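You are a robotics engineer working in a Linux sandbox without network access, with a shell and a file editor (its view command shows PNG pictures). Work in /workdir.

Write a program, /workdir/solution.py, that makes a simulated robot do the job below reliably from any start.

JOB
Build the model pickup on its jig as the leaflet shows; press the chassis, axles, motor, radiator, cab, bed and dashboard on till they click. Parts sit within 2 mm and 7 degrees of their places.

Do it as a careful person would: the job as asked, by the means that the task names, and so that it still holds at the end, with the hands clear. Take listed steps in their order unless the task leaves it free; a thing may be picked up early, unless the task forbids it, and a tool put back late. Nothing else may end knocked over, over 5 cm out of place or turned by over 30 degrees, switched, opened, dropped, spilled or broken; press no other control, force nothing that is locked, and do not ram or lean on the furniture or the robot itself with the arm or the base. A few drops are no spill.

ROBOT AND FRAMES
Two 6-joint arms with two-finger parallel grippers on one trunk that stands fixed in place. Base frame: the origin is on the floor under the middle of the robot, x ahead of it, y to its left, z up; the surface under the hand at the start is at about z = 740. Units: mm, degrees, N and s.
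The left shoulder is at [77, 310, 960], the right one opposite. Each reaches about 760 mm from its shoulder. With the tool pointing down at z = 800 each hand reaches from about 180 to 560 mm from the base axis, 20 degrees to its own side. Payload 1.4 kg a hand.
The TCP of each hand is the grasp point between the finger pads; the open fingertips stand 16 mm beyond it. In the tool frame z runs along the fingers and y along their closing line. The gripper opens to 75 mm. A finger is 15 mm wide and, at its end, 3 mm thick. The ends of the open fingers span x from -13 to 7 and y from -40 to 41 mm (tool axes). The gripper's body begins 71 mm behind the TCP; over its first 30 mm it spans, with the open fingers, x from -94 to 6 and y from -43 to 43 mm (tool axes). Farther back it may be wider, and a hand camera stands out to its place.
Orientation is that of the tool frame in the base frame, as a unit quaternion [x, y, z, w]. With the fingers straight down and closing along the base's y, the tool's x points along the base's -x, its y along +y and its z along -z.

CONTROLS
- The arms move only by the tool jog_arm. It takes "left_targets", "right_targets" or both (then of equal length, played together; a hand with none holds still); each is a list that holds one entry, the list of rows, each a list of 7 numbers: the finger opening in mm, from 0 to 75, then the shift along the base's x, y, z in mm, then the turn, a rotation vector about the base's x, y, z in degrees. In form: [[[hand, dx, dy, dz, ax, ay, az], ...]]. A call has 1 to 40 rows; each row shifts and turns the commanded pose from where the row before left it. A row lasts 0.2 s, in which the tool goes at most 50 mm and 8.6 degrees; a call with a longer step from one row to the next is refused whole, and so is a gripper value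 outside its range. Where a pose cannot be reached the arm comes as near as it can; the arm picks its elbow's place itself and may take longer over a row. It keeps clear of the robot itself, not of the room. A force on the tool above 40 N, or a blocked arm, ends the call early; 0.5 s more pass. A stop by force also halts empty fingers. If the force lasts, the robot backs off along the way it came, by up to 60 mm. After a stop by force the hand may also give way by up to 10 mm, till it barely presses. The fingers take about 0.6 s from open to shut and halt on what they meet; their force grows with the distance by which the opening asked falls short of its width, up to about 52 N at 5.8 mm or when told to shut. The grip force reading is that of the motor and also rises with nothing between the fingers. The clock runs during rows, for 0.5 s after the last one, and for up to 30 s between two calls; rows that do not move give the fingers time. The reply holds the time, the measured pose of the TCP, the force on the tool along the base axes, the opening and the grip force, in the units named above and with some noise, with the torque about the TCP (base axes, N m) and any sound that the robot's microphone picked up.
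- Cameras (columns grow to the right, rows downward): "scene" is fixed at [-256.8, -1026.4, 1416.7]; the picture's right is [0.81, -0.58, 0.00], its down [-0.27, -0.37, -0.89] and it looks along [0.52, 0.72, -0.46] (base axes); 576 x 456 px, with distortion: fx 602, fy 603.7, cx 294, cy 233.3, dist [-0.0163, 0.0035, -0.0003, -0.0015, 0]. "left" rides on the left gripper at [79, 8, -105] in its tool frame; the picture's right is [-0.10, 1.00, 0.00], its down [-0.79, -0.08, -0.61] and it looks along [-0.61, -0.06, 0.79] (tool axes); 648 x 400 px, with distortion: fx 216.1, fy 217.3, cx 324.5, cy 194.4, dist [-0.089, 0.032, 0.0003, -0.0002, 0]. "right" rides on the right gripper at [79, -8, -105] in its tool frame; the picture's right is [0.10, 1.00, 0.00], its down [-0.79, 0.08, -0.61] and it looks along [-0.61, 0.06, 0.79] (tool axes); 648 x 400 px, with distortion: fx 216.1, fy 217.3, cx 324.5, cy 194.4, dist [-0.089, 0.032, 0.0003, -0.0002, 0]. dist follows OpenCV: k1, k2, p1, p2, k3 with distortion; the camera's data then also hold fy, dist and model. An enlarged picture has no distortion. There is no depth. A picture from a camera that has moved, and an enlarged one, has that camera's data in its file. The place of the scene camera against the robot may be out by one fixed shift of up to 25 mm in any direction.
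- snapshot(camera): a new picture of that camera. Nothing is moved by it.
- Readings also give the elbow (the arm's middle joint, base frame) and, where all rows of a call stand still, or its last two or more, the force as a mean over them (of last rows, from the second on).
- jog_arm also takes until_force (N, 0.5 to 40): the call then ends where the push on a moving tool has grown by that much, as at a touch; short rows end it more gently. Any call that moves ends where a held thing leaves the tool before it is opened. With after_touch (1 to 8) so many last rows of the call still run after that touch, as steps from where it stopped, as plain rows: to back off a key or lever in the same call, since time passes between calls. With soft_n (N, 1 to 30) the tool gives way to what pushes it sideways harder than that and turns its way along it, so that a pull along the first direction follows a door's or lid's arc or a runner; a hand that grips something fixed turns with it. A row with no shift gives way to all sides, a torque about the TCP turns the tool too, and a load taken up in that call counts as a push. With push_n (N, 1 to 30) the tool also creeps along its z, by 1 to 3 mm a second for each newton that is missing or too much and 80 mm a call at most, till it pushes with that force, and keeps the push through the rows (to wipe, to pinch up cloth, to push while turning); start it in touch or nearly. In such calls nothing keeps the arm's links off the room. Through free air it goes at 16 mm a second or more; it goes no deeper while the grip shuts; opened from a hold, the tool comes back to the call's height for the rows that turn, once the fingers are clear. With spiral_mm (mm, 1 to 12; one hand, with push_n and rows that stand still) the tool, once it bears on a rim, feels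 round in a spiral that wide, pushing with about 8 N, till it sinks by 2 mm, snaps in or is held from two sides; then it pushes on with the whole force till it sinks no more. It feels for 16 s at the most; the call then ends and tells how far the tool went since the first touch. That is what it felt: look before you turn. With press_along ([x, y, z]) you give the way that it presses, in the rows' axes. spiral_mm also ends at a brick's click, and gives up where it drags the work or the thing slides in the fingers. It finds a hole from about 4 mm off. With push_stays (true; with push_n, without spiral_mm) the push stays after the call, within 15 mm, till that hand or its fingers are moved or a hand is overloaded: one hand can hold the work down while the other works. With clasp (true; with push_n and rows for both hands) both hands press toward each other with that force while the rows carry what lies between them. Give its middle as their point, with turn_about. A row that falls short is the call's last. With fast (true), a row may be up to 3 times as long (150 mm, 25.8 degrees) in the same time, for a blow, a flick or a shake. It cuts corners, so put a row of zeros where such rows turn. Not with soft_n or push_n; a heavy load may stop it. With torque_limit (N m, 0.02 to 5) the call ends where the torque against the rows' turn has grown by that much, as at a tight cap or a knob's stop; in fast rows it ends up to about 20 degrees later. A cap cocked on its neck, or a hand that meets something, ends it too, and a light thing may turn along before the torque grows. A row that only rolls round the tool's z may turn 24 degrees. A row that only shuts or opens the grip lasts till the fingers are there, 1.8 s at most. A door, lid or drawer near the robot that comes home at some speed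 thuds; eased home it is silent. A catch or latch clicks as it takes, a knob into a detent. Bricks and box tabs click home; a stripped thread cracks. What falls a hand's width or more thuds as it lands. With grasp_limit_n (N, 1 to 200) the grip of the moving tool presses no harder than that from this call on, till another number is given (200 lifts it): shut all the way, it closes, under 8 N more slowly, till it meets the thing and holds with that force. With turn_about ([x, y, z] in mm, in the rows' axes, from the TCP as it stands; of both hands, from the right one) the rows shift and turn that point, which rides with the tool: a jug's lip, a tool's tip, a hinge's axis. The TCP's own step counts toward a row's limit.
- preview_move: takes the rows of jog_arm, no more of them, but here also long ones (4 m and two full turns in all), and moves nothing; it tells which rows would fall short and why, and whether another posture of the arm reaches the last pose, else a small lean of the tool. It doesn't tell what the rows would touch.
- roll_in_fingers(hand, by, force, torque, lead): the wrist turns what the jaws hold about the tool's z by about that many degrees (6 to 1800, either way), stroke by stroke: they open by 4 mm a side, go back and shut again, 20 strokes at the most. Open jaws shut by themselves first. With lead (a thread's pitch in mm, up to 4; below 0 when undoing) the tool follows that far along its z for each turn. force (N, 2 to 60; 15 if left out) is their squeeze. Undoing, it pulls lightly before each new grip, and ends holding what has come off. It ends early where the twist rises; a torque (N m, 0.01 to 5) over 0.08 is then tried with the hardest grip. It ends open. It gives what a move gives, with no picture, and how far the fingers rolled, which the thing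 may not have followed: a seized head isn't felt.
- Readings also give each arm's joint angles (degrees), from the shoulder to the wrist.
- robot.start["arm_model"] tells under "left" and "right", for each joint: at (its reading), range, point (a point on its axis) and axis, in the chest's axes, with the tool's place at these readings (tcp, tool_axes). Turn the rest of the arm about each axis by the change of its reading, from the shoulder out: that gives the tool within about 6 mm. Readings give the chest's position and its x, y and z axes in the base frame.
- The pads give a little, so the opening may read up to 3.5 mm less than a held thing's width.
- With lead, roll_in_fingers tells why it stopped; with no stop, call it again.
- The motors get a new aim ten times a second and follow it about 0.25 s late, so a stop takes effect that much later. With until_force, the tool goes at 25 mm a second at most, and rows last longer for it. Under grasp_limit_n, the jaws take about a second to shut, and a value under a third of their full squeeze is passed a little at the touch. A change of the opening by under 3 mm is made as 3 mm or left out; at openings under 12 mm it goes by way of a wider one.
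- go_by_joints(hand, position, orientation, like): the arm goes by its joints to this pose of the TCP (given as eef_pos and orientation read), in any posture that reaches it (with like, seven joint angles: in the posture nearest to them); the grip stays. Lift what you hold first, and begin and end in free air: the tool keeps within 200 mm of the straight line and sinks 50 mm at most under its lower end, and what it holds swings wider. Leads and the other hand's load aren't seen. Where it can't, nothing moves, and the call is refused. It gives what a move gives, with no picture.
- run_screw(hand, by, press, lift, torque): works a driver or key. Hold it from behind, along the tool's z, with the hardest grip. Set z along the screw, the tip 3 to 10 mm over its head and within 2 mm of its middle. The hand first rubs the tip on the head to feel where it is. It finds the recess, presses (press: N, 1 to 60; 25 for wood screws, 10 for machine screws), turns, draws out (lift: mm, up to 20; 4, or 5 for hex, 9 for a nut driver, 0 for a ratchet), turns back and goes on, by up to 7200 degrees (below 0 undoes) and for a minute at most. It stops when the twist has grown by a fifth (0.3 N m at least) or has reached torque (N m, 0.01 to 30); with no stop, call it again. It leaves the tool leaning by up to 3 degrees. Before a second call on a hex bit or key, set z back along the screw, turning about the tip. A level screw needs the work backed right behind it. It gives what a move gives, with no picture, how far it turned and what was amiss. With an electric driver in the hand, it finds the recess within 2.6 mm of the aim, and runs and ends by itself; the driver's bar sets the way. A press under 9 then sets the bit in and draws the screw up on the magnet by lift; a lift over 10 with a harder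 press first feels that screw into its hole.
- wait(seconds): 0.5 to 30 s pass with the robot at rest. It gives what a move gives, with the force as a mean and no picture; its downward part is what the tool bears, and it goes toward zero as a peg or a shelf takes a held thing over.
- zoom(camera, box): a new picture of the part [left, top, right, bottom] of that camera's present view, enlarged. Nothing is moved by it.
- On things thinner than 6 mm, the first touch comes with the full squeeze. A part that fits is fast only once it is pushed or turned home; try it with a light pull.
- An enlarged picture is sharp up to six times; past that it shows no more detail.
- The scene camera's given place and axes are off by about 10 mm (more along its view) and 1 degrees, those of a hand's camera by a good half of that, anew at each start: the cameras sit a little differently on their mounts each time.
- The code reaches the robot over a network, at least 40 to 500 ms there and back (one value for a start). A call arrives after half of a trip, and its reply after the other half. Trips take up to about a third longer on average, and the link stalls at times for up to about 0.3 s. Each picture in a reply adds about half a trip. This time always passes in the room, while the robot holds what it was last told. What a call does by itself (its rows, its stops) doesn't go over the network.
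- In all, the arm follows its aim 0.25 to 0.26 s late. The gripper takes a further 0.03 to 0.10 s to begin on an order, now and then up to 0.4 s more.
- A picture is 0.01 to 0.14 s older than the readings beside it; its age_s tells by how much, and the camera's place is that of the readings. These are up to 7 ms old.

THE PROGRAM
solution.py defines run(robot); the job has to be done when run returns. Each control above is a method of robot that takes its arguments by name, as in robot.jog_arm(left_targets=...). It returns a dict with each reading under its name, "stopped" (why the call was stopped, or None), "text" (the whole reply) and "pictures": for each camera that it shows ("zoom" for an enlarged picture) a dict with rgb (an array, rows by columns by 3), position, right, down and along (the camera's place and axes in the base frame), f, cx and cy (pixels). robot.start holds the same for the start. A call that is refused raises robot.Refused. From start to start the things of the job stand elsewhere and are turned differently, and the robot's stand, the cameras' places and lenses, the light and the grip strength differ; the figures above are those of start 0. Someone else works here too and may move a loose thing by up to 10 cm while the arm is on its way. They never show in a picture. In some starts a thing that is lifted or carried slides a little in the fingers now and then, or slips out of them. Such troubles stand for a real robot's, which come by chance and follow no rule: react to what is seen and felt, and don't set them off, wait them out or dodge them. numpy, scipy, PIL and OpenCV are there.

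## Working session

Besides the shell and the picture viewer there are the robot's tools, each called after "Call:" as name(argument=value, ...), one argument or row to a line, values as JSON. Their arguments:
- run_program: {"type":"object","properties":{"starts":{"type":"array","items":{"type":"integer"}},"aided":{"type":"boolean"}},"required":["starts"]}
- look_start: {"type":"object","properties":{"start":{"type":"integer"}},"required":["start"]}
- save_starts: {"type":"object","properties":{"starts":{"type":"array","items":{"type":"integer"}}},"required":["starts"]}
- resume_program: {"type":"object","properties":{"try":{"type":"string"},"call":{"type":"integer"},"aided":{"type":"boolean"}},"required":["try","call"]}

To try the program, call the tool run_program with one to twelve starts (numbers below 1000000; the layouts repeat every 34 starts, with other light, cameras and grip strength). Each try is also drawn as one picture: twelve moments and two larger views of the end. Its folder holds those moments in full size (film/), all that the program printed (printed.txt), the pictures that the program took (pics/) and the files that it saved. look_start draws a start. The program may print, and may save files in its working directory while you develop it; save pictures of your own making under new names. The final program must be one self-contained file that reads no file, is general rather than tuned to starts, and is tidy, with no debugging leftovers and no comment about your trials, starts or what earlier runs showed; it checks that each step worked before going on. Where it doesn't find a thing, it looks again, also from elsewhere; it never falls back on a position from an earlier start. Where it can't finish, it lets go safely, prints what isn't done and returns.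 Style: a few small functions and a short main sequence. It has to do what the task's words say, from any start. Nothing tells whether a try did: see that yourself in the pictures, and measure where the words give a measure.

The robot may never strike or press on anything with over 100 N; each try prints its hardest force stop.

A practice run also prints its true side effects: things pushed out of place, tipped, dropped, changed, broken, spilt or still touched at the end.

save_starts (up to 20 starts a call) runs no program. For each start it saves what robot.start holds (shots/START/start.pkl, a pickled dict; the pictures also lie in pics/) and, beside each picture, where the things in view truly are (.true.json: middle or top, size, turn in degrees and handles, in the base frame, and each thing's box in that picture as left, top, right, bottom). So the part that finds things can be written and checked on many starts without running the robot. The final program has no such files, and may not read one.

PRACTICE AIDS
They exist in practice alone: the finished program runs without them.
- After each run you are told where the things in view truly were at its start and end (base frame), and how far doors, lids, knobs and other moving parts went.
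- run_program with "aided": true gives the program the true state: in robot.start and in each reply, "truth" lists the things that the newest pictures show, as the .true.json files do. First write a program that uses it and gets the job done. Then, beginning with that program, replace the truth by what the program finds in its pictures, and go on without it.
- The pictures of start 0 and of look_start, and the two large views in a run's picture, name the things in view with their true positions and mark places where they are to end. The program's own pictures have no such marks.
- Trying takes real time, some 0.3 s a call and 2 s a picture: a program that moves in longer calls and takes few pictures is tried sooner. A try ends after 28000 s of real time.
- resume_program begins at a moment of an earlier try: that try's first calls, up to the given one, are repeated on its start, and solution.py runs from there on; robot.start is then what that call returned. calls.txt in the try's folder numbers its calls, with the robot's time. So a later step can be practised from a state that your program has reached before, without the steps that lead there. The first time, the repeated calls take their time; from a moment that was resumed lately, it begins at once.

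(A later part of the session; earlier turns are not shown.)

View /workdir/m.png

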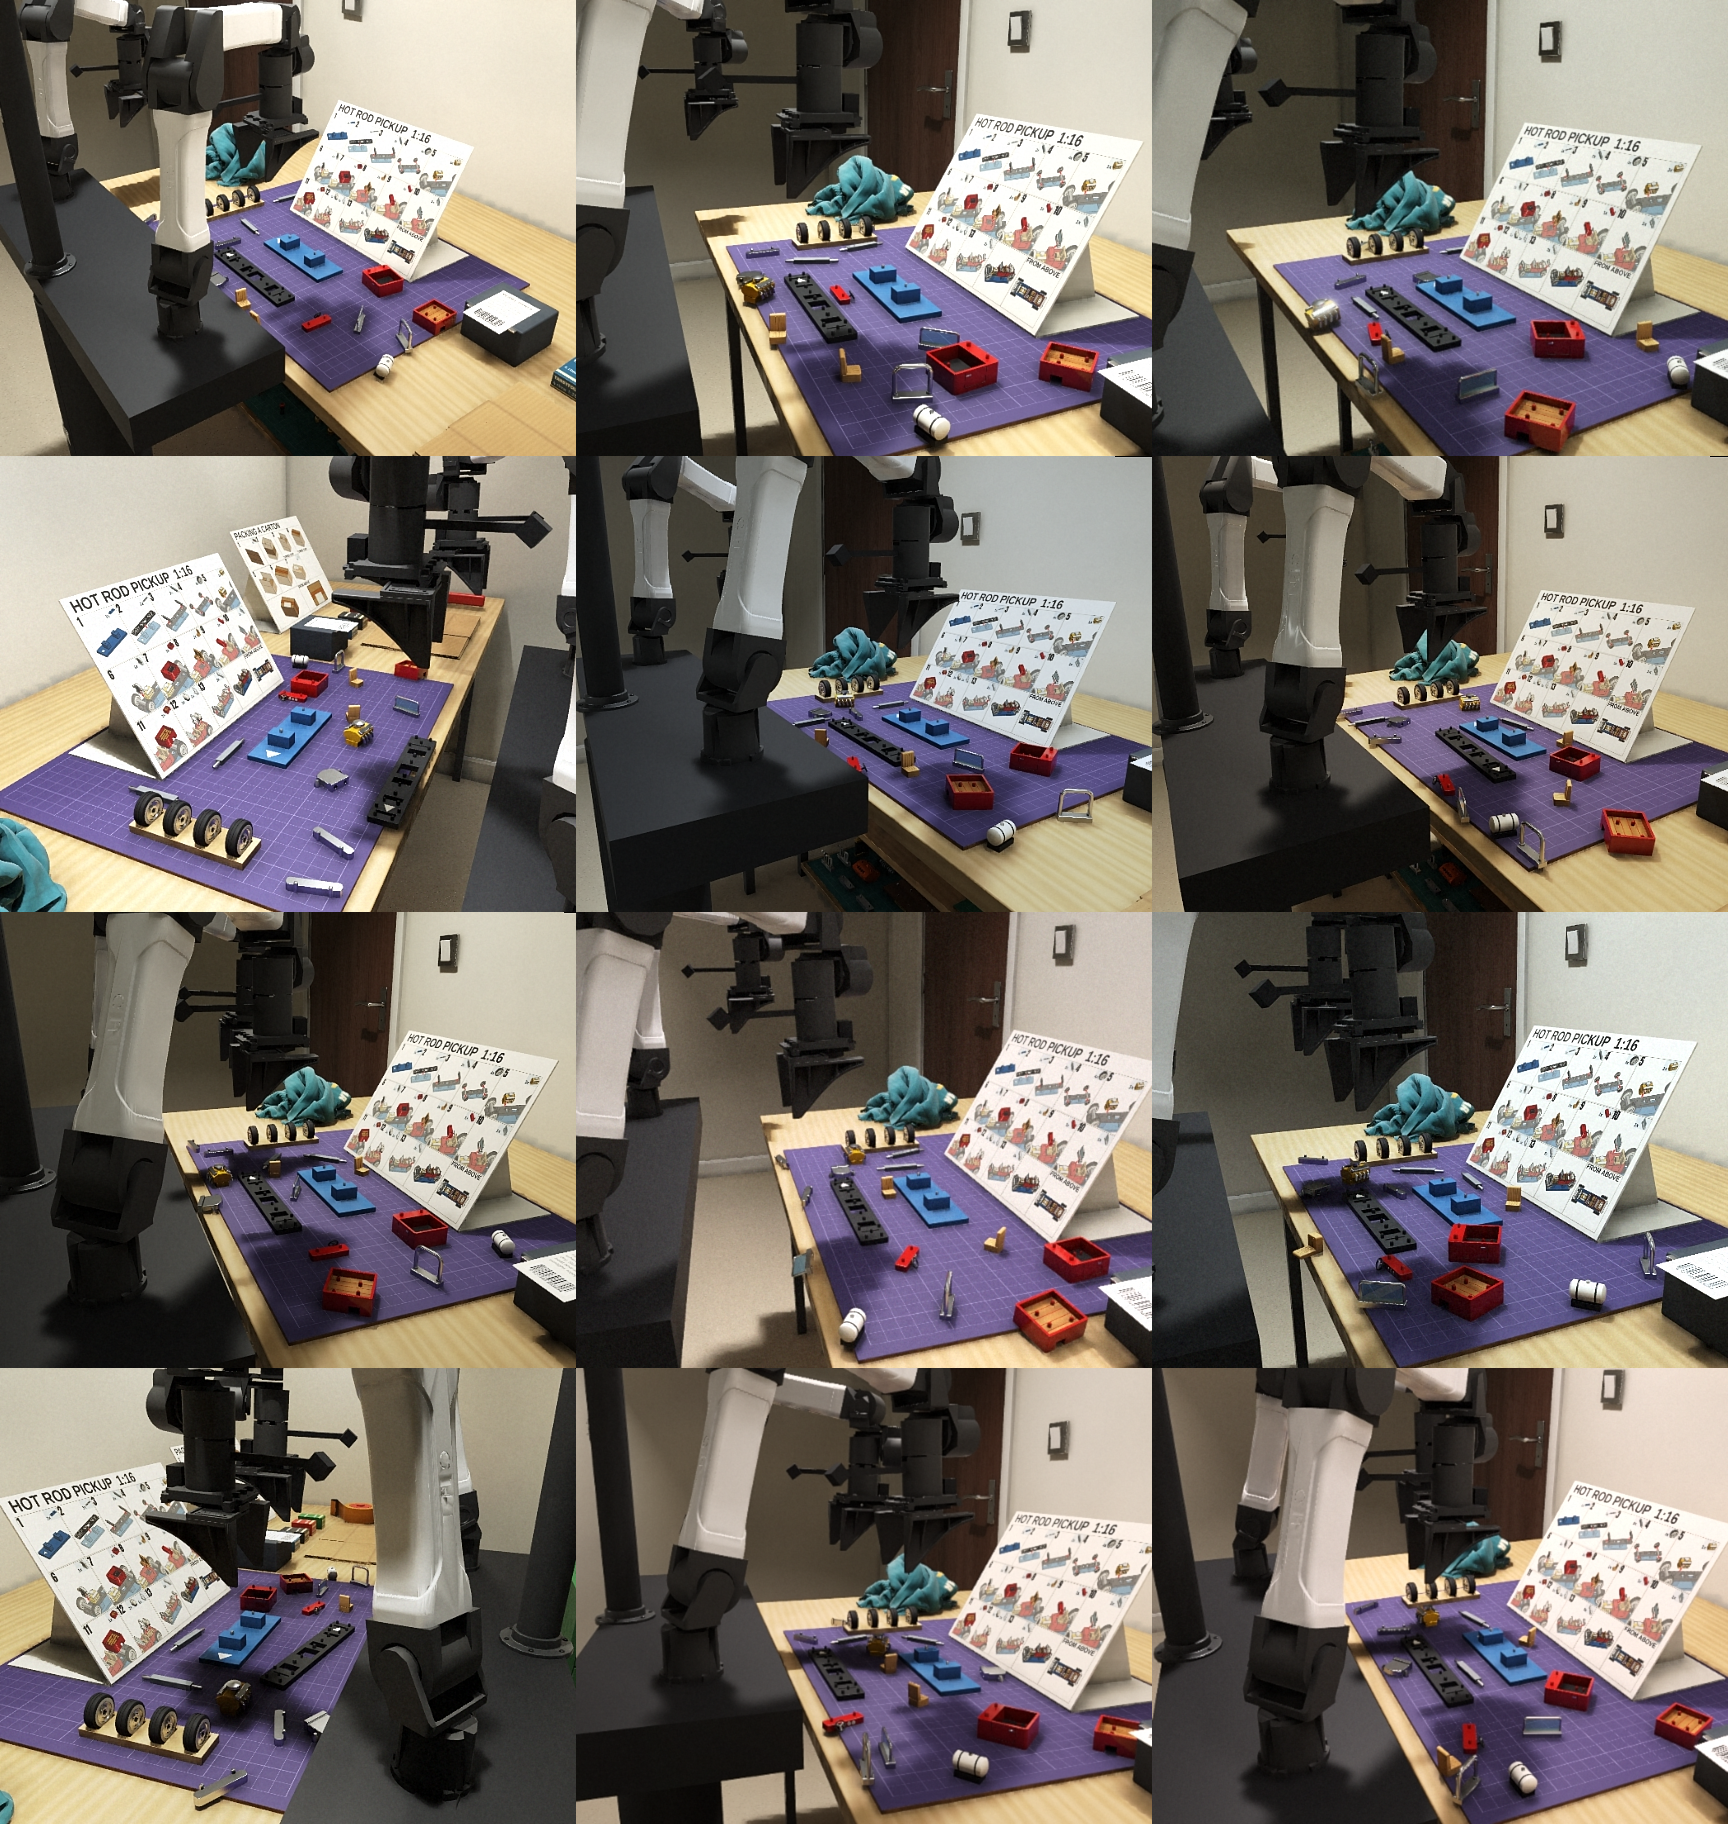

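```bash
cd /workdir; ls -R runs/002_start0 | head -70; cat runs/002_start0/calls.txt; head -30 runs/002_start0/printed.txt | cut -c1-600; python3 - <<'EOF'
import json,glob,collections
names=collections.Counter()
for i in range(20):
    seen={}
    for c in ('scene','left','right'):
        for t in json.load(open(f'shots/{i}/pics/000_{c}.true.json'))['things']:
            seen[(t['name'],tuple(t['centre']))]=t
    for k in seen: names[k[0]]+=1
    if i<20:
        print(i)
        for k,t in sorted(seen.items()):
            if i<3 or t['tilt'] not in (0,90): print('   ',t['name'],t['centre'],t['size'],t['yaw'],t['tilt'],t['foot_top_z'], {a:b for a,b in t.items() if a not in ('name','centre','size','yaw','tilt','foot_top_z','box')})
print(names)
EOF
```

```text
runs/002_start0:
calls.txt
film
film.png
pics
printed.txt
solution.py

runs/002_start0/film:
00_0s.png
01_0s.png
02_0s.png
03_5s.png
04_5s.png
05_5s.png
06_5s.png
07_5s.png
08_5s.png
09_6s.png
10_6s.png
11_6s.png

runs/002_start0/pics:
000_left.json
000_left.png
000_right.json
000_right.png
000_scene.json
000_scene.png
001_zoom.json
001_zoom.png
002_zoom.json
002_zoom.png
003_zoom.json
003_zoom.png
004_zoom.json
004_zoom.png
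005_zoom.json
005_zoom.png
006_zoom.json
006_zoom.png
007_zoom.json
007_zoom.png
008_zoom.json
008_zoom.png
009_zoom.json
009_zoom.png
010_zoom.json
010_zoom.png
011_zoom.json
011_zoom.png
1 0.2 s zoom
2 0.7 s zoom
3 1.2 s zoom
4 1.8 s zoom
5 2.3 s zoom
6 2.8 s zoom
7 3.3 s zoom
8 3.8 s zoom
9 4.3 s zoom
10 4.8 s zoom
11 5.3 s zoom
2.52 times; it has an f, cx and cy of its own
{'position': array([ -256.8, -1026.4,  1416.7]), 'right': array([ 0.8128, -0.5826,  0.    ]), 'down': array([-0.2652, -0.37  , -0.8904]), 'along': array([ 0.5188,  0.7237, -0.4552]), 'f': 1519.4, 'cx': 44.6, 'cy': 361.6, 'age_s': 0.051, 'rgb': (454, 576, 3)}
5.98 times; it has an f, cx and cy of its own
{'position': array([ -256.8, -1026.4,  1416.7]), 'right': array([ 0.8128, -0.5826,  0.    ]), 'down': array([-0.2652, -0.37  , -0.8904]), 'along': array([ 0.5188,  0.7237, -0.4552]), 'f': 3601.8, 'cx': -65.8, 'cy': 826.2, 'age_s': 0.046, 'rgb': (454, 576, 3)}
5.97 times; it has an f, cx and cy of its own
{'position': array([ -256.8, -1026.4,  1416.7]), 'right': array([ 0.8128, -0.5826,  0.    ]), 'down': array([-0.2652, -0.37  , -0.8904]), 'along': array([ 0.5188,  0.7237, -0.4552]), 'f': 3593.2, 'cx': -514.0, 'cy': 735.8, 'age_s': 0.02, 'rgb': (454, 576, 3)}
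5.99 times; it has an f, cx and cy of its own
{'position': array([ -256.8, -1026.4,  1416.7]), 'right': array([ 0.8128, -0.5826,  0.    ]), 'down': array([-0.2652, -0.37  , -0.8904]), 'along': array([ 0.5188,  0.7237, -0.4552]), 'f': 3605.5, 'cx': -36.2, 'cy': 497.8, 'age_s': 0.038, 'rgb': (454, 576, 3)}
5.98 times; it has an f, cx and cy of its own
{'position': array([ -256.8, -1026.4,  1416.7]), 'right': array([ 0.8128, -0.5826,  0.    ]), 'down': array([-0.2652, -0.37  , -0.8904]), 'along': array([ 0.5188,  0.7237, -0.4552]), 'f': 3599.3, 'cx': -395.0, 'cy': 378.1, 'age_s': 0.023, 'rgb': (454, 576, 3)}
5.98 times; it has an f, cx and cy of its own
{'position': array([ -256.8, -1026.4,  1416.7]), 'right': array([ 0.8128, -0.5826,  0.    ]), 'down': array([-0.2652, -0.37  , -0.8904]), 'along': array([ 0.5188,  0.7237, -0.4552]), 'f': 3601.8, 'cx': -215.4, 'cy': 198.9, 'age_s': 0.045, 'rgb': (454, 576, 3)}
3.50 times; it has an f, cx and cy of its own
{'position': array([ -256.8, -1026.4,  1416.7]), 'right': array([ 0.8128, -0.5826,  0.    ]), 'down': array([-0.2652, -0.37  , -0.8904]), 'along': array([ 0.5188,  0.7237, -0.4552]), 'f': 2109.3, 'cx': 336.8, 'cy': 116.1, 'age_s': 0.019, 'rgb': (454, 576, 3)}
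3.49 times; it has an f, cx and cy of its own
{'position': array([ -256.8, -1026.4,  1416.7]), 'right': array([ 0.8128, -0.5826,  0.    ]), 'down': array([-0.2652, -0.37  , -0.8904]), 'along': array([ 0.5188,  0.7237, -0.4552]), 'f': 2101.2, 'cx': -83.5, 'cy': -93.1, 'age_s': 0.041, 'rgb': (454, 576, 3)}
4.80 times; it has an f, cx and cy of its own
{'position': array([ -256.8, -1026.4,  1416.7]), 'right': array([ 0.8128, -0.5826,  0.    ]), 'down': array([-0.2652, -0.37  , -0.8904]), 'along': array([ 0.5188,  0.7237, -0.4552]), 'f': 2890.9, 'cx': 499.0, 'cy': 314.7, 'age_s': 0.039, 'rgb': (454, 576, 3)}
3.39 times; it has an f, cx and cy of its own
{'position': array([ 210.5, -176.5, 1131.6]), 'right': array([-0.0971,  0.9953,  0.004 ]), 'down': array([0.7876, 0.0743, 0.6117]), 'along': array([ 0.6085,  0.0626, -0.7911]), 'f': 732.0, 'cx': 177.5, 'cy': 514.3, 'age_s': 0.044, 'rgb': (398, 648, 3)}
2.89 times; it has an f, cx and cy of its own
{'position': array([ 210.5, -176.5, 1131.6]), 'right': array([-0.0971,  0.9953,  0.004 ]), 'down': array([0.7876, 0.0743, 0.6117]), 'along': array([ 0.6085,  0.0626, -0.7911]), 'f': 624.1, 'cx': 688.4, 'cy': 350.3, 'age_s': 0.042, 'rgb': (398, 648, 3)}
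[{'name': 'chrome truck bumper', 'centre': [252.0, 267.0, 754.0], 'size': [15.0, 66.0, 16.0], 'yaw': 123.0, 'tilt': 0, 'foot_top_z': [746.0, 762.0]}, {'name': 'whitewall wheel', 'centre': [384.0, 211.0, 773.0], 'size': [46.0, 46.0, 16.0], 'yaw': -90.0, 'tilt': 90, 'foot_top_z': [749.0, 797.0]}, {'name': 'whitewall wheel', 'centre': [430.0, 211.0, 773.0], 'size': [46.0, 46.0, 16.0], 'yaw': -90.0, 'tilt': 90, 'foot_top_z': [749.0, 797.0]}, {'name': 'chrome truck bumper', 'centre': [351.0, 58.0, 754.0], 'size': [15.0, 66.0, 16.0], 'yaw': -95.0, 'tilt': 0, 'foot_top_z': [746.0, 762.0]}, {'name': '
dict_keys(['stopped', 'text', '2.89 times; it has an f, cx and cy of its own', 'truth', 'pictures'])
0
    black chassis [323.0, -90.0, 754.0] [246.0, 44.0, 16.0] -90.0 0 [746.0, 762.0] {}
    chrome radiator shell [248.0, -68.0, 753.0] [14.0, 55.0, 41.0] -120.0 93 [743.0, 762.0] {}
    chrome roll bar [419.0, -437.0, 769.0] [14.0, 47.0, 47.0] 158.0 0 [746.0, 793.0] {}
    chrome truck bumper [252.0, 267.0, 754.0] [15.0, 66.0, 16.0] 123.0 0 [746.0, 762.0] {}
    chrome truck bumper [351.0, 58.0, 754.0] [15.0, 66.0, 16.0] -95.0 0 [746.0, 762.0] {}
    chrome windshield [392.0, -349.0, 761.0] [12.0, 54.0, 30.0] -52.0 0 [746.0, 776.0] {}
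    gray axle [438.0, 101.0, 751.0] [12.0, 100.0, 10.0] 175.0 0 [746.0, 756.0] {}
    gray axle [615.0, 180.0, 751.0] [12.0, 100.0, 10.0] -95.0 0 [746.0, 756.0] {}
    tan bucket seat [225.0, -242.0, 761.0] [25.0, 22.0, 35.0] 5.0 16 [740.0, 781.0] {}
    tan bucket seat [250.0, -171.0, 763.0] [25.0, 22.0, 35.0] 83.0 0 [746.0, 781.0] {}
    white fuel tank [340.0, -468.0, 756.0] [21.0, 38.0, 28.0] 118.0 22 [739.0, 773.0] {}
    whitewall wheel [384.0, 211.0, 773.0] [46.0, 46.0, 16.0] -90.0 90 [749.0, 797.0] {}
    whitewall wheel [430.0, 211.0, 773.0] [46.0, 46.0, 16.0] -90.0 90 [749.0, 797.0] {}
    whitewall wheel [476.0, 211.0, 773.0] [46.0, 46.0, 16.0] -90.0 90 [749.0, 797.0] {}
    whitewall wheel [522.0, 211.0, 773.0] [46.0, 46.0, 16.0] -90.0 90 [749.0, 797.0] {}
    yellow truck motor [272.0, 164.0, 765.0] [44.0, 45.0, 38.0] -49.0 0 [746.0, 784.0] {}
1
    black chassis [373.0, -40.0, 754.0] [246.0, 44.0, 16.0] -90.0 0 [746.0, 762.0] {}
    chrome radiator shell [299.0, 109.0, 753.0] [14.0, 55.0, 41.0] 107.0 93 [743.0, 762.0] {}
    chrome roll bar [399.0, -324.0, 769.0] [14.0, 47.0, 47.0] 73.0 0 [746.0, 793.0] {}
    chrome truck bumper [346.0, 230.0, 754.0] [15.0, 66.0, 16.0] -90.0 0 [746.0, 762.0] {}
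    chrome truck bumper [592.0, 331.0, 752.0] [15.0, 66.0, 16.0] -147.0 9 [740.0, 765.0] {}
    chrome windshield [483.0, -232.0, 761.0] [12.0, 54.0, 30.0] 49.0 0 [746.0, 776.0] {}
    gray axle [423.0, 156.0, 751.0] [12.0, 100.0, 10.0] 71.0 0 [746.0, 756.0] {}
    gray axle [541.0, 203.0, 751.0] [12.0, 100.0, 10.0] -81.0 0 [746.0, 756.0] {}
    tan bucket seat [292.0, -126.0, 763.0] [25.0, 22.0, 35.0] 74.0 0 [746.0, 781.0] {}
    tan bucket seat [350.0, -254.0, 763.0] [25.0, 22.0, 35.0] 164.0 0 [746.0, 781.0] {}
    white fuel tank [388.0, -391.0, 760.0] [21.0, 38.0, 28.0] 14.0 0 [746.0, 774.0] {}
    whitewall wheel [434.0, 261.0, 773.0] [46.0, 46.0, 16.0] -90.0 90 [749.0, 797.0] {}
    whitewall wheel [480.0, 261.0, 773.0] [46.0, 46.0, 16.0] -90.0 90 [749.0, 797.0] {}
    whitewall wheel [526.0, 261.0, 773.0] [46.0, 46.0, 16.0] -90.0 90 [749.0, 797.0] {}
    whitewall wheel [572.0, 261.0, 773.0] [46.0, 46.0, 16.0] -90.0 90 [749.0, 797.0] {}
    yellow truck motor [297.0, 29.0, 765.0] [44.0, 45.0, 38.0] 37.0 0 [746.0, 784.0] {}
2
    black chassis [454.0, 6.0, 754.0] [246.0, 44.0, 16.0] -90.0 0 [746.0, 762.0] {}
    chrome radiator shell [553.0, 132.0, 753.0] [14.0, 55.0, 41.0] -79.0 90 [746.0, 760.0] {}
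    chrome roll bar [321.0, -156.0, 763.0] [14.0, 47.0, 47.0] 5.0 0 [740.0, 787.0] {}
    chrome truck bumper [429.0, 187.0, 754.0] [15.0, 66.0, 16.0] -74.0 0 [746.0, 762.0] {}
    chrome truck bumper [531.0, 391.0, 751.0] [15.0, 66.0, 16.0] -41.0 7 [740.0, 763.0] {}
    chrome windshield [423.0, -240.0, 761.0] [12.0, 54.0, 30.0] -90.0 0 [746.0, 776.0] {}
    gray axle [407.0, 68.0, 751.0] [12.0, 100.0, 10.0] -178.0 0 [746.0, 756.0] {}
    gray axle [702.0, 262.0, 751.0] [12.0, 100.0, 10.0] -94.0 0 [746.0, 756.0] {}
    tan bucket seat [375.0, -108.0, 763.0] [25.0, 22.0, 35.0] -178.0 0 [746.0, 781.0] {}
    tan bucket seat [695.0, -246.0, 763.0] [25.0, 22.0, 35.0] 78.0 0 [746.0, 781.0] {}
    white fuel tank [653.0, -333.0, 760.0] [21.0, 38.0, 28.0] 140.0 0 [746.0, 774.0] {}
    whitewall wheel [484.0, 311.0, 773.0] [46.0, 46.0, 16.0] -90.0 90 [749.0, 797.0] {}
    whitewall wheel [530.0, 311.0, 773.0] [46.0, 46.0, 16.0] -90.0 90 [749.0, 797.0] {}
    whitewall wheel [576.0, 311.0, 773.0] [46.0, 46.0, 16.0] -90.0 90 [749.0, 797.0] {}
    whitewall wheel [622.0, 311.0, 773.0] [46.0, 46.0, 16.0] -90.0 90 [749.0, 797.0] {}
    yellow truck motor [332.0, 51.0, 764.0] [44.0, 45.0, 38.0] -175.0 14 [740.0, 789.0] {}
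3
4
5
6
    chrome radiator shell [228.0, 79.0, 751.0] [14.0, 55.0, 41.0] -162.0 83 [738.0, 763.0] {}
7
    chrome truck bumper [325.0, 237.0, 751.0] [15.0, 66.0, 16.0] 12.0 20 [739.0, 762.0] {}
    chrome windshield [309.0, -182.0, 743.0] [12.0, 54.0, 30.0] -11.0 109 [733.0, 754.0] {}
8
    tan bucket seat [260.0, -51.0, 752.0] [25.0, 22.0, 35.0] -161.0 88 [739.0, 765.0] {}
9
10
    chrome truck bumper [374.0, 292.0, 752.0] [15.0, 66.0, 16.0] 21.0 6 [740.0, 763.0] {}
11
12
    chrome truck bumper [306.0, 326.0, 753.0] [15.0, 66.0, 16.0] 50.0 11 [740.0, 766.0] {}
    tan bucket seat [231.0, -66.0, 762.0] [25.0, 22.0, 35.0] 125.0 21 [740.0, 784.0] {}
13
14
15
    chrome truck bumper [477.0, 388.0, 752.0] [15.0, 66.0, 16.0] -37.0 7 [740.0, 764.0] {}
16
17
18
    chrome truck bumper [421.0, 224.0, 753.0] [15.0, 66.0, 16.0] 105.0 21 [740.0, 766.0] {}
19
    chrome truck bumper [347.0, 341.0, 752.0] [15.0, 66.0, 16.0] -24.0 7 [740.0, 763.0] {}
    white fuel tank [320.0, -416.0, 757.0] [21.0, 38.0, 28.0] -140.0 11 [739.0, 775.0] {}
Counter({'whitewall wheel': 80, 'chrome truck bumper': 40, 'tan bucket seat': 40, 'gray axle': 40, 'chrome windshield': 20, 'chrome roll bar': 20, 'white fuel tank': 20, 'black chassis': 20, 'yellow truck motor': 20, 'chrome radiator shell': 20})
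```

```bash
cd /workdir; cat > mont.py <<'EOF'
import sys, cv2, numpy as np
def mont(files, cols, out, scale=1.0, label=True):
    ims=[cv2.imread(f) if isinstance(f,str) else f for f in files]
    if scale!=1: ims=[cv2.resize(i,None,fx=scale,fy=scale,interpolation=cv2.INTER_AREA if scale<1 else cv2.INTER_CUBIC) for i in ims]
    h=max(i.shape[0] for i in ims); w=max(i.shape[1] for i in ims)
    rows=(len(ims)+cols-1)//cols
    o=np.zeros((rows*h,cols*w,3),np.uint8)
    for k,i in enumerate(ims):
        i=i.copy()
        if label and isinstance(files[k],str):
            t=files[k].split('/')[-1][:-4]
            cv2.putText(i,t,(3,12),0,0.45,(0,0,0),3); cv2.putText(i,t,(3,12),0,0.45,(0,255,255),1)
        o[k//cols*h:k//cols*h+i.shape[0],k%cols*w:k%cols*w+i.shape[1]]=i
    cv2.imwrite(out,o)
if __name__=='__main__':
    mont(sys.argv[4:],int(sys.argv[2]),sys.argv[1],float(sys.argv[3]))
EOF
python3 mont.py m.png 3 1 runs/002_start0/pics/00[1-6]_zoom.png; python3 mont.py m2.png 3 1 runs/002_start0/pics/00[7-9]_zoom.png runs/002_start0/pics/01?_zoom.png
```

```text
(no output)
```

View /workdir/m.png

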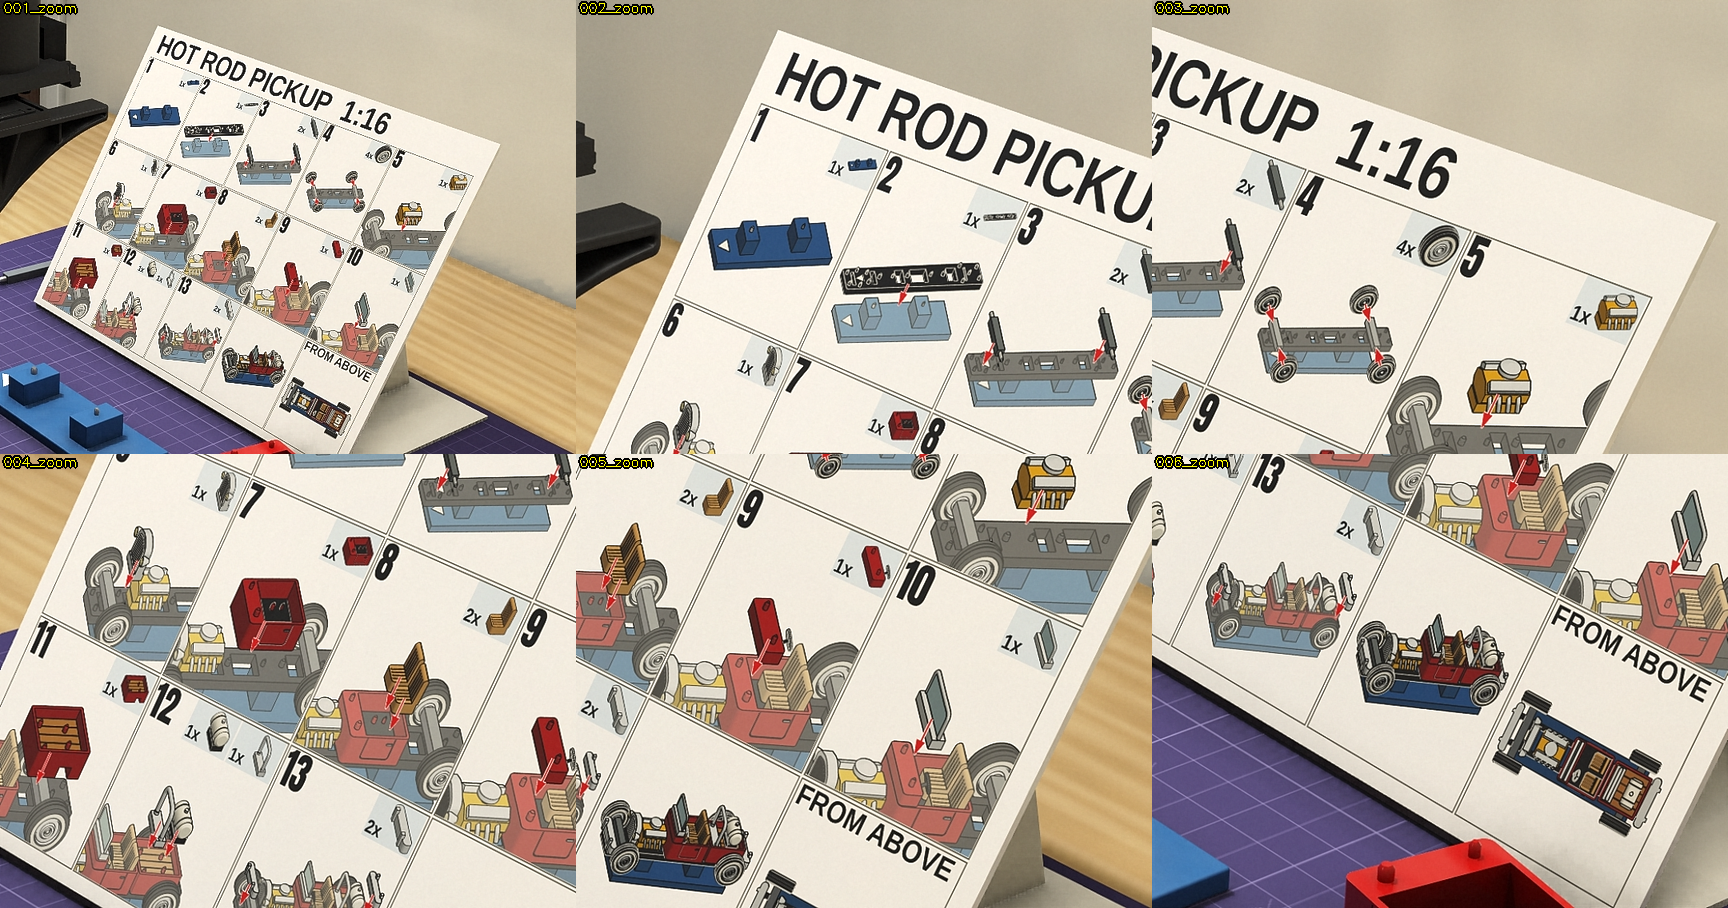

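View /workdir/m2.png

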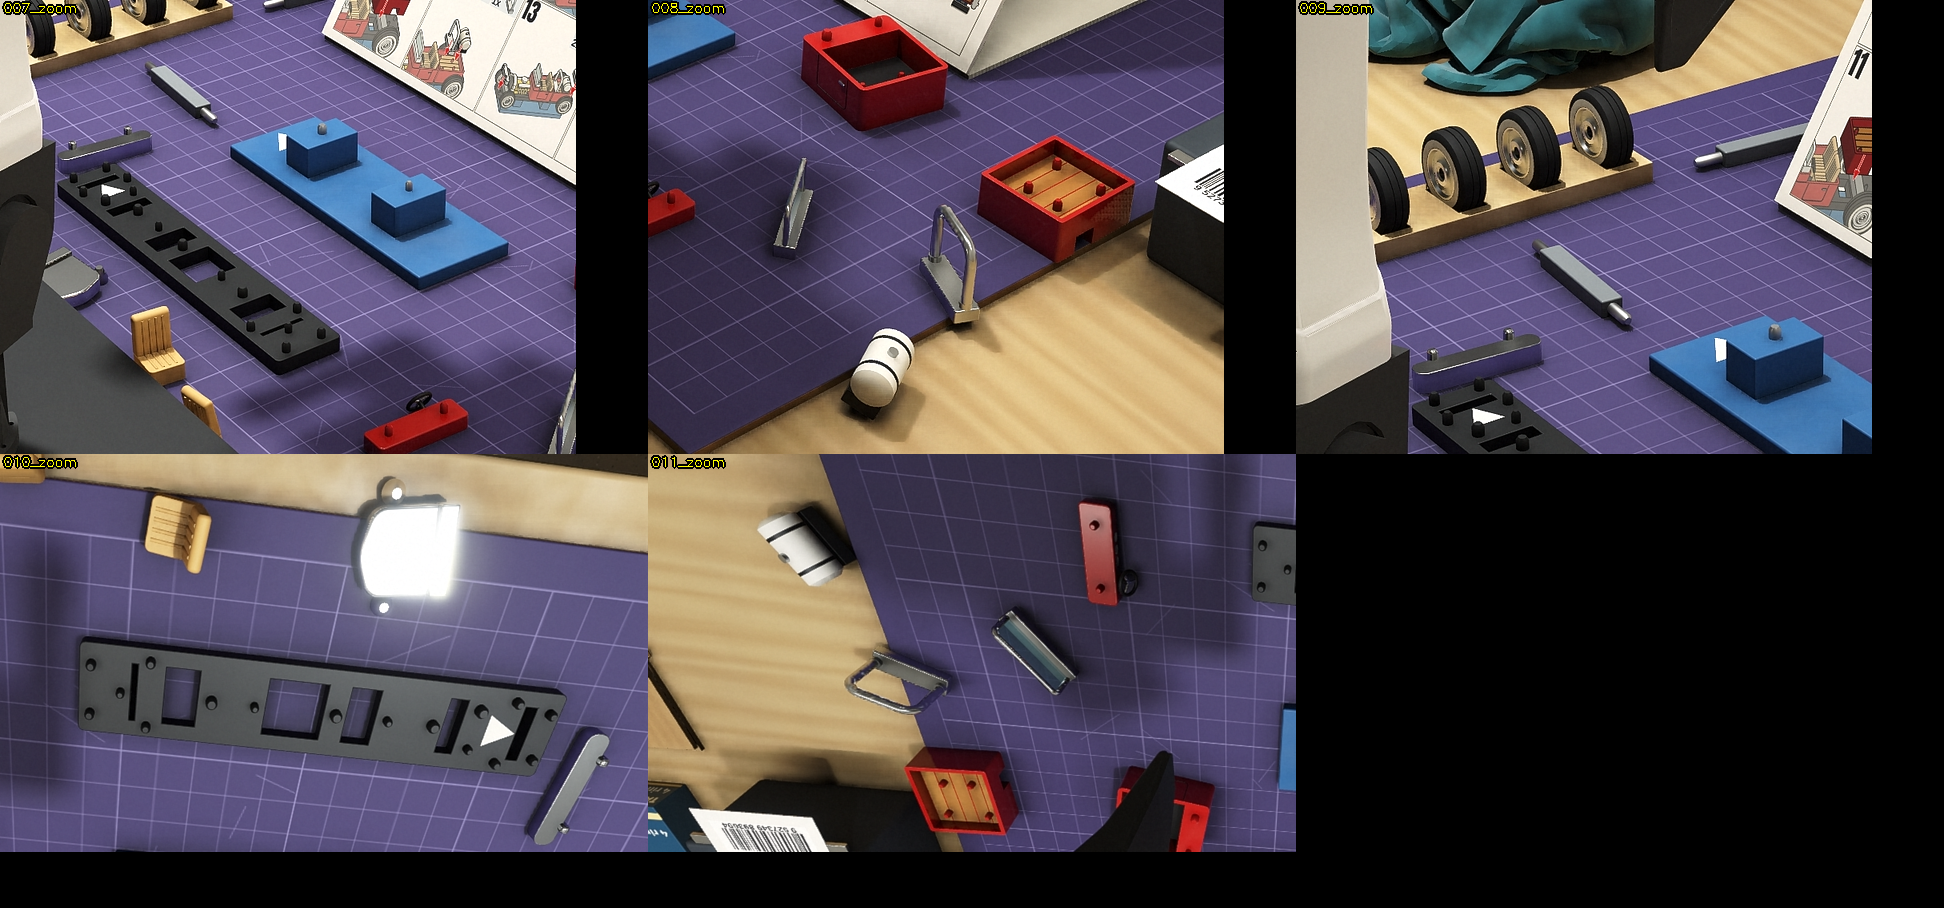

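View /workdir/runs/002_start0/film.png

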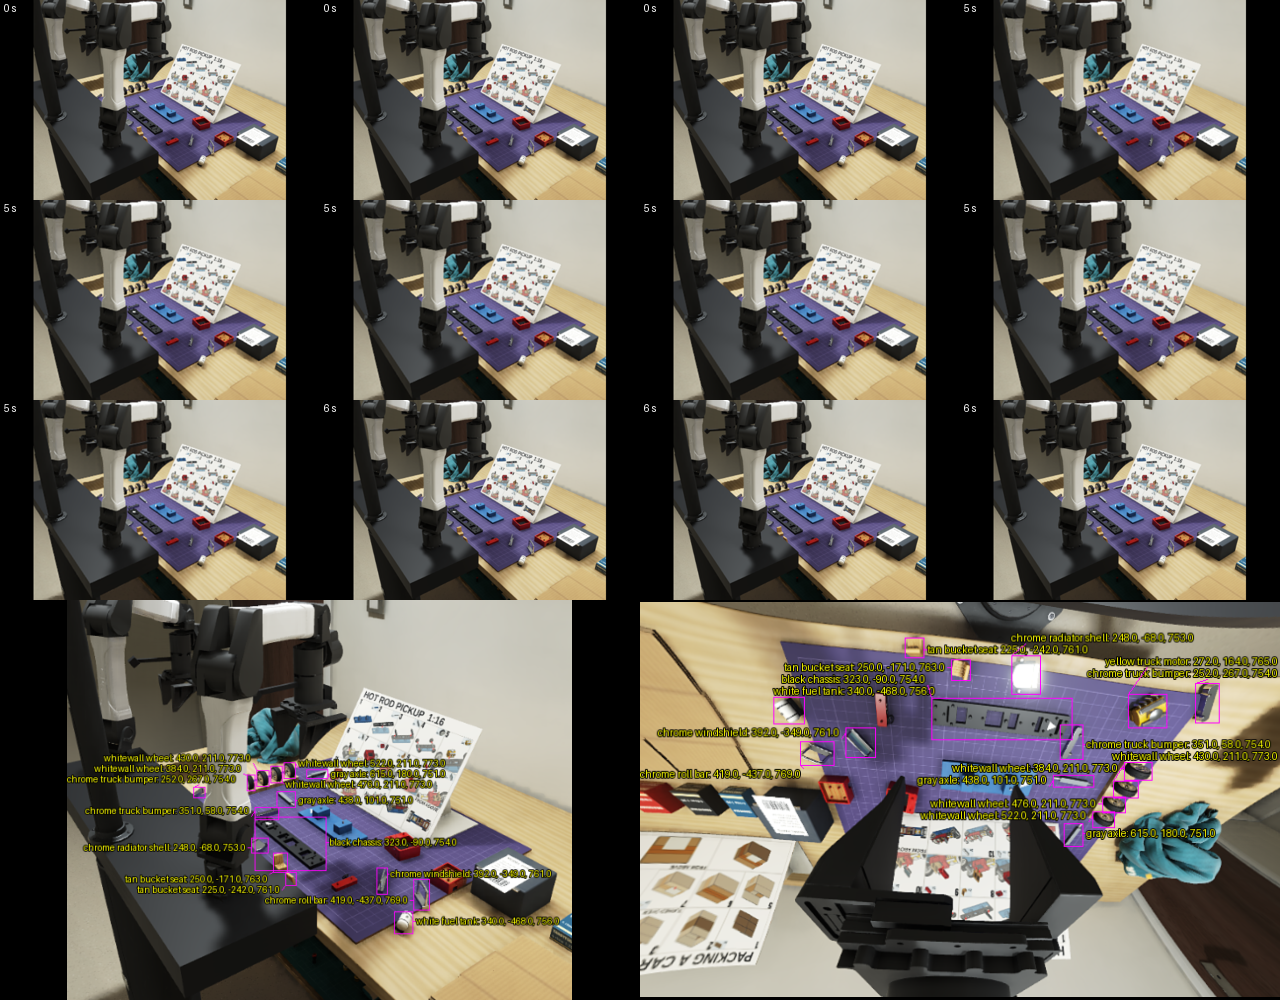

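```bash
cd /workdir; cat > solution.py <<'EOF'
import time, os, sys
import numpy as np
def run(robot):
    print(os.getcwd(), os.cpu_count(), sys.version)
    def go(rows, **k):
        t=time.time()
        r = robot.jog_arm(right_targets=[rows], **k)
        print(len(rows), np.sum(np.array(rows)[:,1:],0).round(2), '->', r['clock'], r['right_eef_pos'], r['right_orientation'], r['right_ft_force'], r['right_joint angles'], r['stopped'], list(r['pictures']), round(time.time()-t,2))
        return r
    r=go([[75,0,0,0,0,0,0]])
    print(r['text'])
    go([[75,0,0,0,0,0,0]])
    go([[75,10,0,-20,0,0,0]]*5)
    go([[75,0,0,0,0,0,0]])
    go([[75,0,0,0,0,0,0]]*5)
    for i in range(6): go([[75,1,0,0,0,0,0]])
    for i in range(6): go([[75,-1,0,0,0,0,0]])
    for i in range(6): go([[75,0,1,0,0,0,0]])
    for i in range(6): go([[75,0,-1,0,0,0,0]])
    for i in range(6): go([[75,0,0,-1,0,0,0]])
    for i in range(6): go([[75,0,0,1,0,0,0]])
    go([[75,0,0,0,0,0,0]]*40)
    for i in range(3):
        t=time.time(); r=robot.snapshot(camera='right'); print(time.time()-t, r['text'], list(r))
        t=time.time(); r=robot.zoom(camera='right', box=[200,100,448,253]); print(time.time()-t, r['text'], list(r))
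    t=time.time(); r=robot.wait(seconds=0.5); print(time.time()-t, r['text'])
    t=time.time(); r=robot.preview_move(right_targets=[[[75,400,0,0,0,0,0]]]); print(time.time()-t, r['text'], list(r))
    t=time.time(); r=robot.go_by_joints(hand='right', position=[350,-200,900], orientation=[0,1,0,0]); print(time.time()-t, r['text'], list(r))
    t=time.time(); a=np.random.rand(1000,1000); [a@a for i in range(10)]; print('matmul',time.time()-t)
    t=time.time(); s=0
    for i in range(10**7): s+=i
    print('loop',time.time()-t)
EOF
```

```text
(no output)
```

Call:
run_program(
  starts=[0],
)

```text
start 0: the program ran to its end; ended at 59 s after 51 calls; force stops 0; side effects: none; picture: runs/003_start0/film.png
truly, at the start (base frame, mm): chrome truck bumper middle [252.0, 267.0, 754.0], turned 123.0 degrees; whitewall wheel middle [384.0, 211.0, 773.0], turned -90.0 degrees; whitewall wheel middle [430.0, 211.0, 773.0], turned -90.0 degrees; chrome truck bumper middle [351.0, 58.0, 754.0], turned -95.0 degrees; whitewall wheel middle [476.0, 211.0, 773.0], turned -90.0 degrees; whitewall wheel middle [522.0, 211.0, 773.0], turned -90.0 degrees; tan bucket seat middle [250.0, -171.0, 763.0], turned 83.0 degrees; tan bucket seat middle [225.0, -242.0, 761.0], turned 5.0 degrees; chrome windshield middle [392.0, -349.0, 761.0], turned -52.0 degrees; chrome roll bar middle [419.0, -437.0, 769.0], turned 158.0 degrees; white fuel tank middle [340.0, -468.0, 756.0], turned 118.0 degrees; black chassis middle [323.0, -90.0, 754.0], turned -90.0 degrees; gray axle middle [438.0, 101.0, 751.0], turned 175.0 degrees; gray axle middle [615.0, 180.0, 751.0], turned -95.0 degrees; yellow truck motor middle [272.0, 164.0, 765.0], turned -49.0 degrees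; chrome radiator shell middle [248.0, -68.0, 753.0], turned -120.0 degrees
truly, at the end (base frame, mm): chrome truck bumper middle [252.0, 267.0, 754.0], turned 123.0 degrees; whitewall wheel middle [384.0, 211.0, 773.0], turned -90.0 degrees; whitewall wheel middle [430.0, 211.0, 773.0], turned -90.0 degrees; chrome truck bumper middle [351.0, 58.0, 754.0], turned -95.0 degrees; whitewall wheel middle [476.0, 211.0, 773.0], turned -90.0 degrees; whitewall wheel middle [522.0, 211.0, 773.0], turned -90.0 degrees; tan bucket seat middle [250.0, -171.0, 763.0], turned 83.0 degrees; tan bucket seat middle [225.0, -242.0, 761.0], turned 5.0 degrees; chrome windshield middle [392.0, -349.0, 761.0], turned -52.0 degrees; chrome roll bar middle [419.0, -437.0, 769.0], turned 158.0 degrees; white fuel tank middle [340.0, -468.0, 756.0], turned 118.0 degrees; black chassis middle [323.0, -90.0, 754.0], turned -90.0 degrees; gray axle middle [438.0, 101.0, 751.0], turned 175.0 degrees; gray axle middle [615.0, 180.0, 751.0], turned -95.0 degrees; yellow truck motor middle [272.0, 164.0, 765.0], turned -49.0 degrees; chrome radiator shell middle [248.0, -68.0, 753.0], turned -120.0 degrees
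ext', '2.51 times; it has an f, cx and cy of its own', 'pictures']
0.3719639778137207 taken ['stopped', 'text', 'taken', 'pictures']
0.33356475830078125 2.51 times; it has an f, cx and cy of its own ['stopped', 'text', '2.51 times; it has an f, cx and cy of its own', 'pictures']
0.27115797996520996 clock: 57.8
left_eef_pos: [270.4, 451.3, 964.1]
left_orientation: [0.0, 1.0, 0.001, 0.0]
left_ft_force: [-0.3, 0.4, -0.3]
left_mean force: [0.11, 0.03, 0.08]
left_wrist_torque: [-0.01, -0.01, 0.02]
left_finger_gap: 75.0
left_gripper_force: 0.0
left_joint angles: [-30.7, 5.3, 0.0, 102.7, 72.0, 90.1, -30.7]
left_elbow: [98.0, 323.1, 1222.9]
right_eef_pos: [338.9, -168.0, 924.7]
right_orientation: [0.001, 1.0, 0.001, -0.003]
right_ft_force: [-0.1, 0.4, -1.2]
right_mean force: [-0.5, 0.09, -0.76]
right_wrist_torque: [-0.01, -0.04, -0.03]
right_finger_gap: 75.0
right_gripper_force: 0.0
right_joint angles: [22.1, 18.0, 0.0, 96.3, 65.9, 89.8, 22.2]
right_elbow: [154.0, -261.9, 1211.0]
chest position: [-0.2, 0.0, 960.1]
chest axes: [[1.0, 0.0, 0.0], [0.0, 1.0, 0.0], [0.0, 0.0, 1.0]]
0.11961865425109863 right hand would fall short: row 1 (row 1: joint 4 at its end (1 is at the shoulder); short by 260.0 mm and 0.0 degrees; no clear posture reaches the last pose from here) ['stopped', 'text', 'right hand would fall short', 'pictures']
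0.24547100067138672 clock: 59.2
left_eef_pos: [270.4, 451.3, 964.1]
left_orientation: [0.0, 1.0, 0.001, 0.0]
left_ft_force: [-0.8, -0.3, 0.0]
left_wrist_torque: [0.02, -0.02, 0.0]
left_finger_gap: 75.0
left_gripper_force: 0.1
left_joint angles: [-30.7, 5.3, 0.0, 102.7, 72.0, 90.1, -30.7]
left_elbow: [98.0, 323.1, 1222.9]
right_eef_pos: [350.7, -199.3, 902.1]
right_orientation: [0.001, 1.0, 0.002, 0.002]
right_ft_force: [0.0, 0.7, 0.9]
right_wrist_torque: [-0.03, 0.01, -0.05]
right_finger_gap: 75.0
right_gripper_force: 0.1
right_joint angles: [16.7, 18.8, 0.0, 100.4, 60.5, 89.9, 16.8]
right_elbow: [161.0, -270.2, 1210.0]
chest position: [-0.2, 0.0, 960.1]
chest axes: [[1.0, 0.0, 0.0], [0.0, 1.0, 0.0], [0.0, 0.0, 1.0]] ['stopped', 'text', 'clock', 'left_eef_pos', 'left_orientation', 'left_ft_force', 'left_wrist_torque', 'left_finger_gap', 'left_gripper_force', 'left_joint angles', 'left_elbow', 'right_eef_pos', 'right_orientation', 'right_ft_force', 'right_wrist_torque', 'right_finger_gap', 'right_gripper_force', 'right_joint angles', 'right_elbow', 'chest position', 'chest axes', 'pictures']
matmul 0.39900803565979004
loop 0.30353760719299316
```

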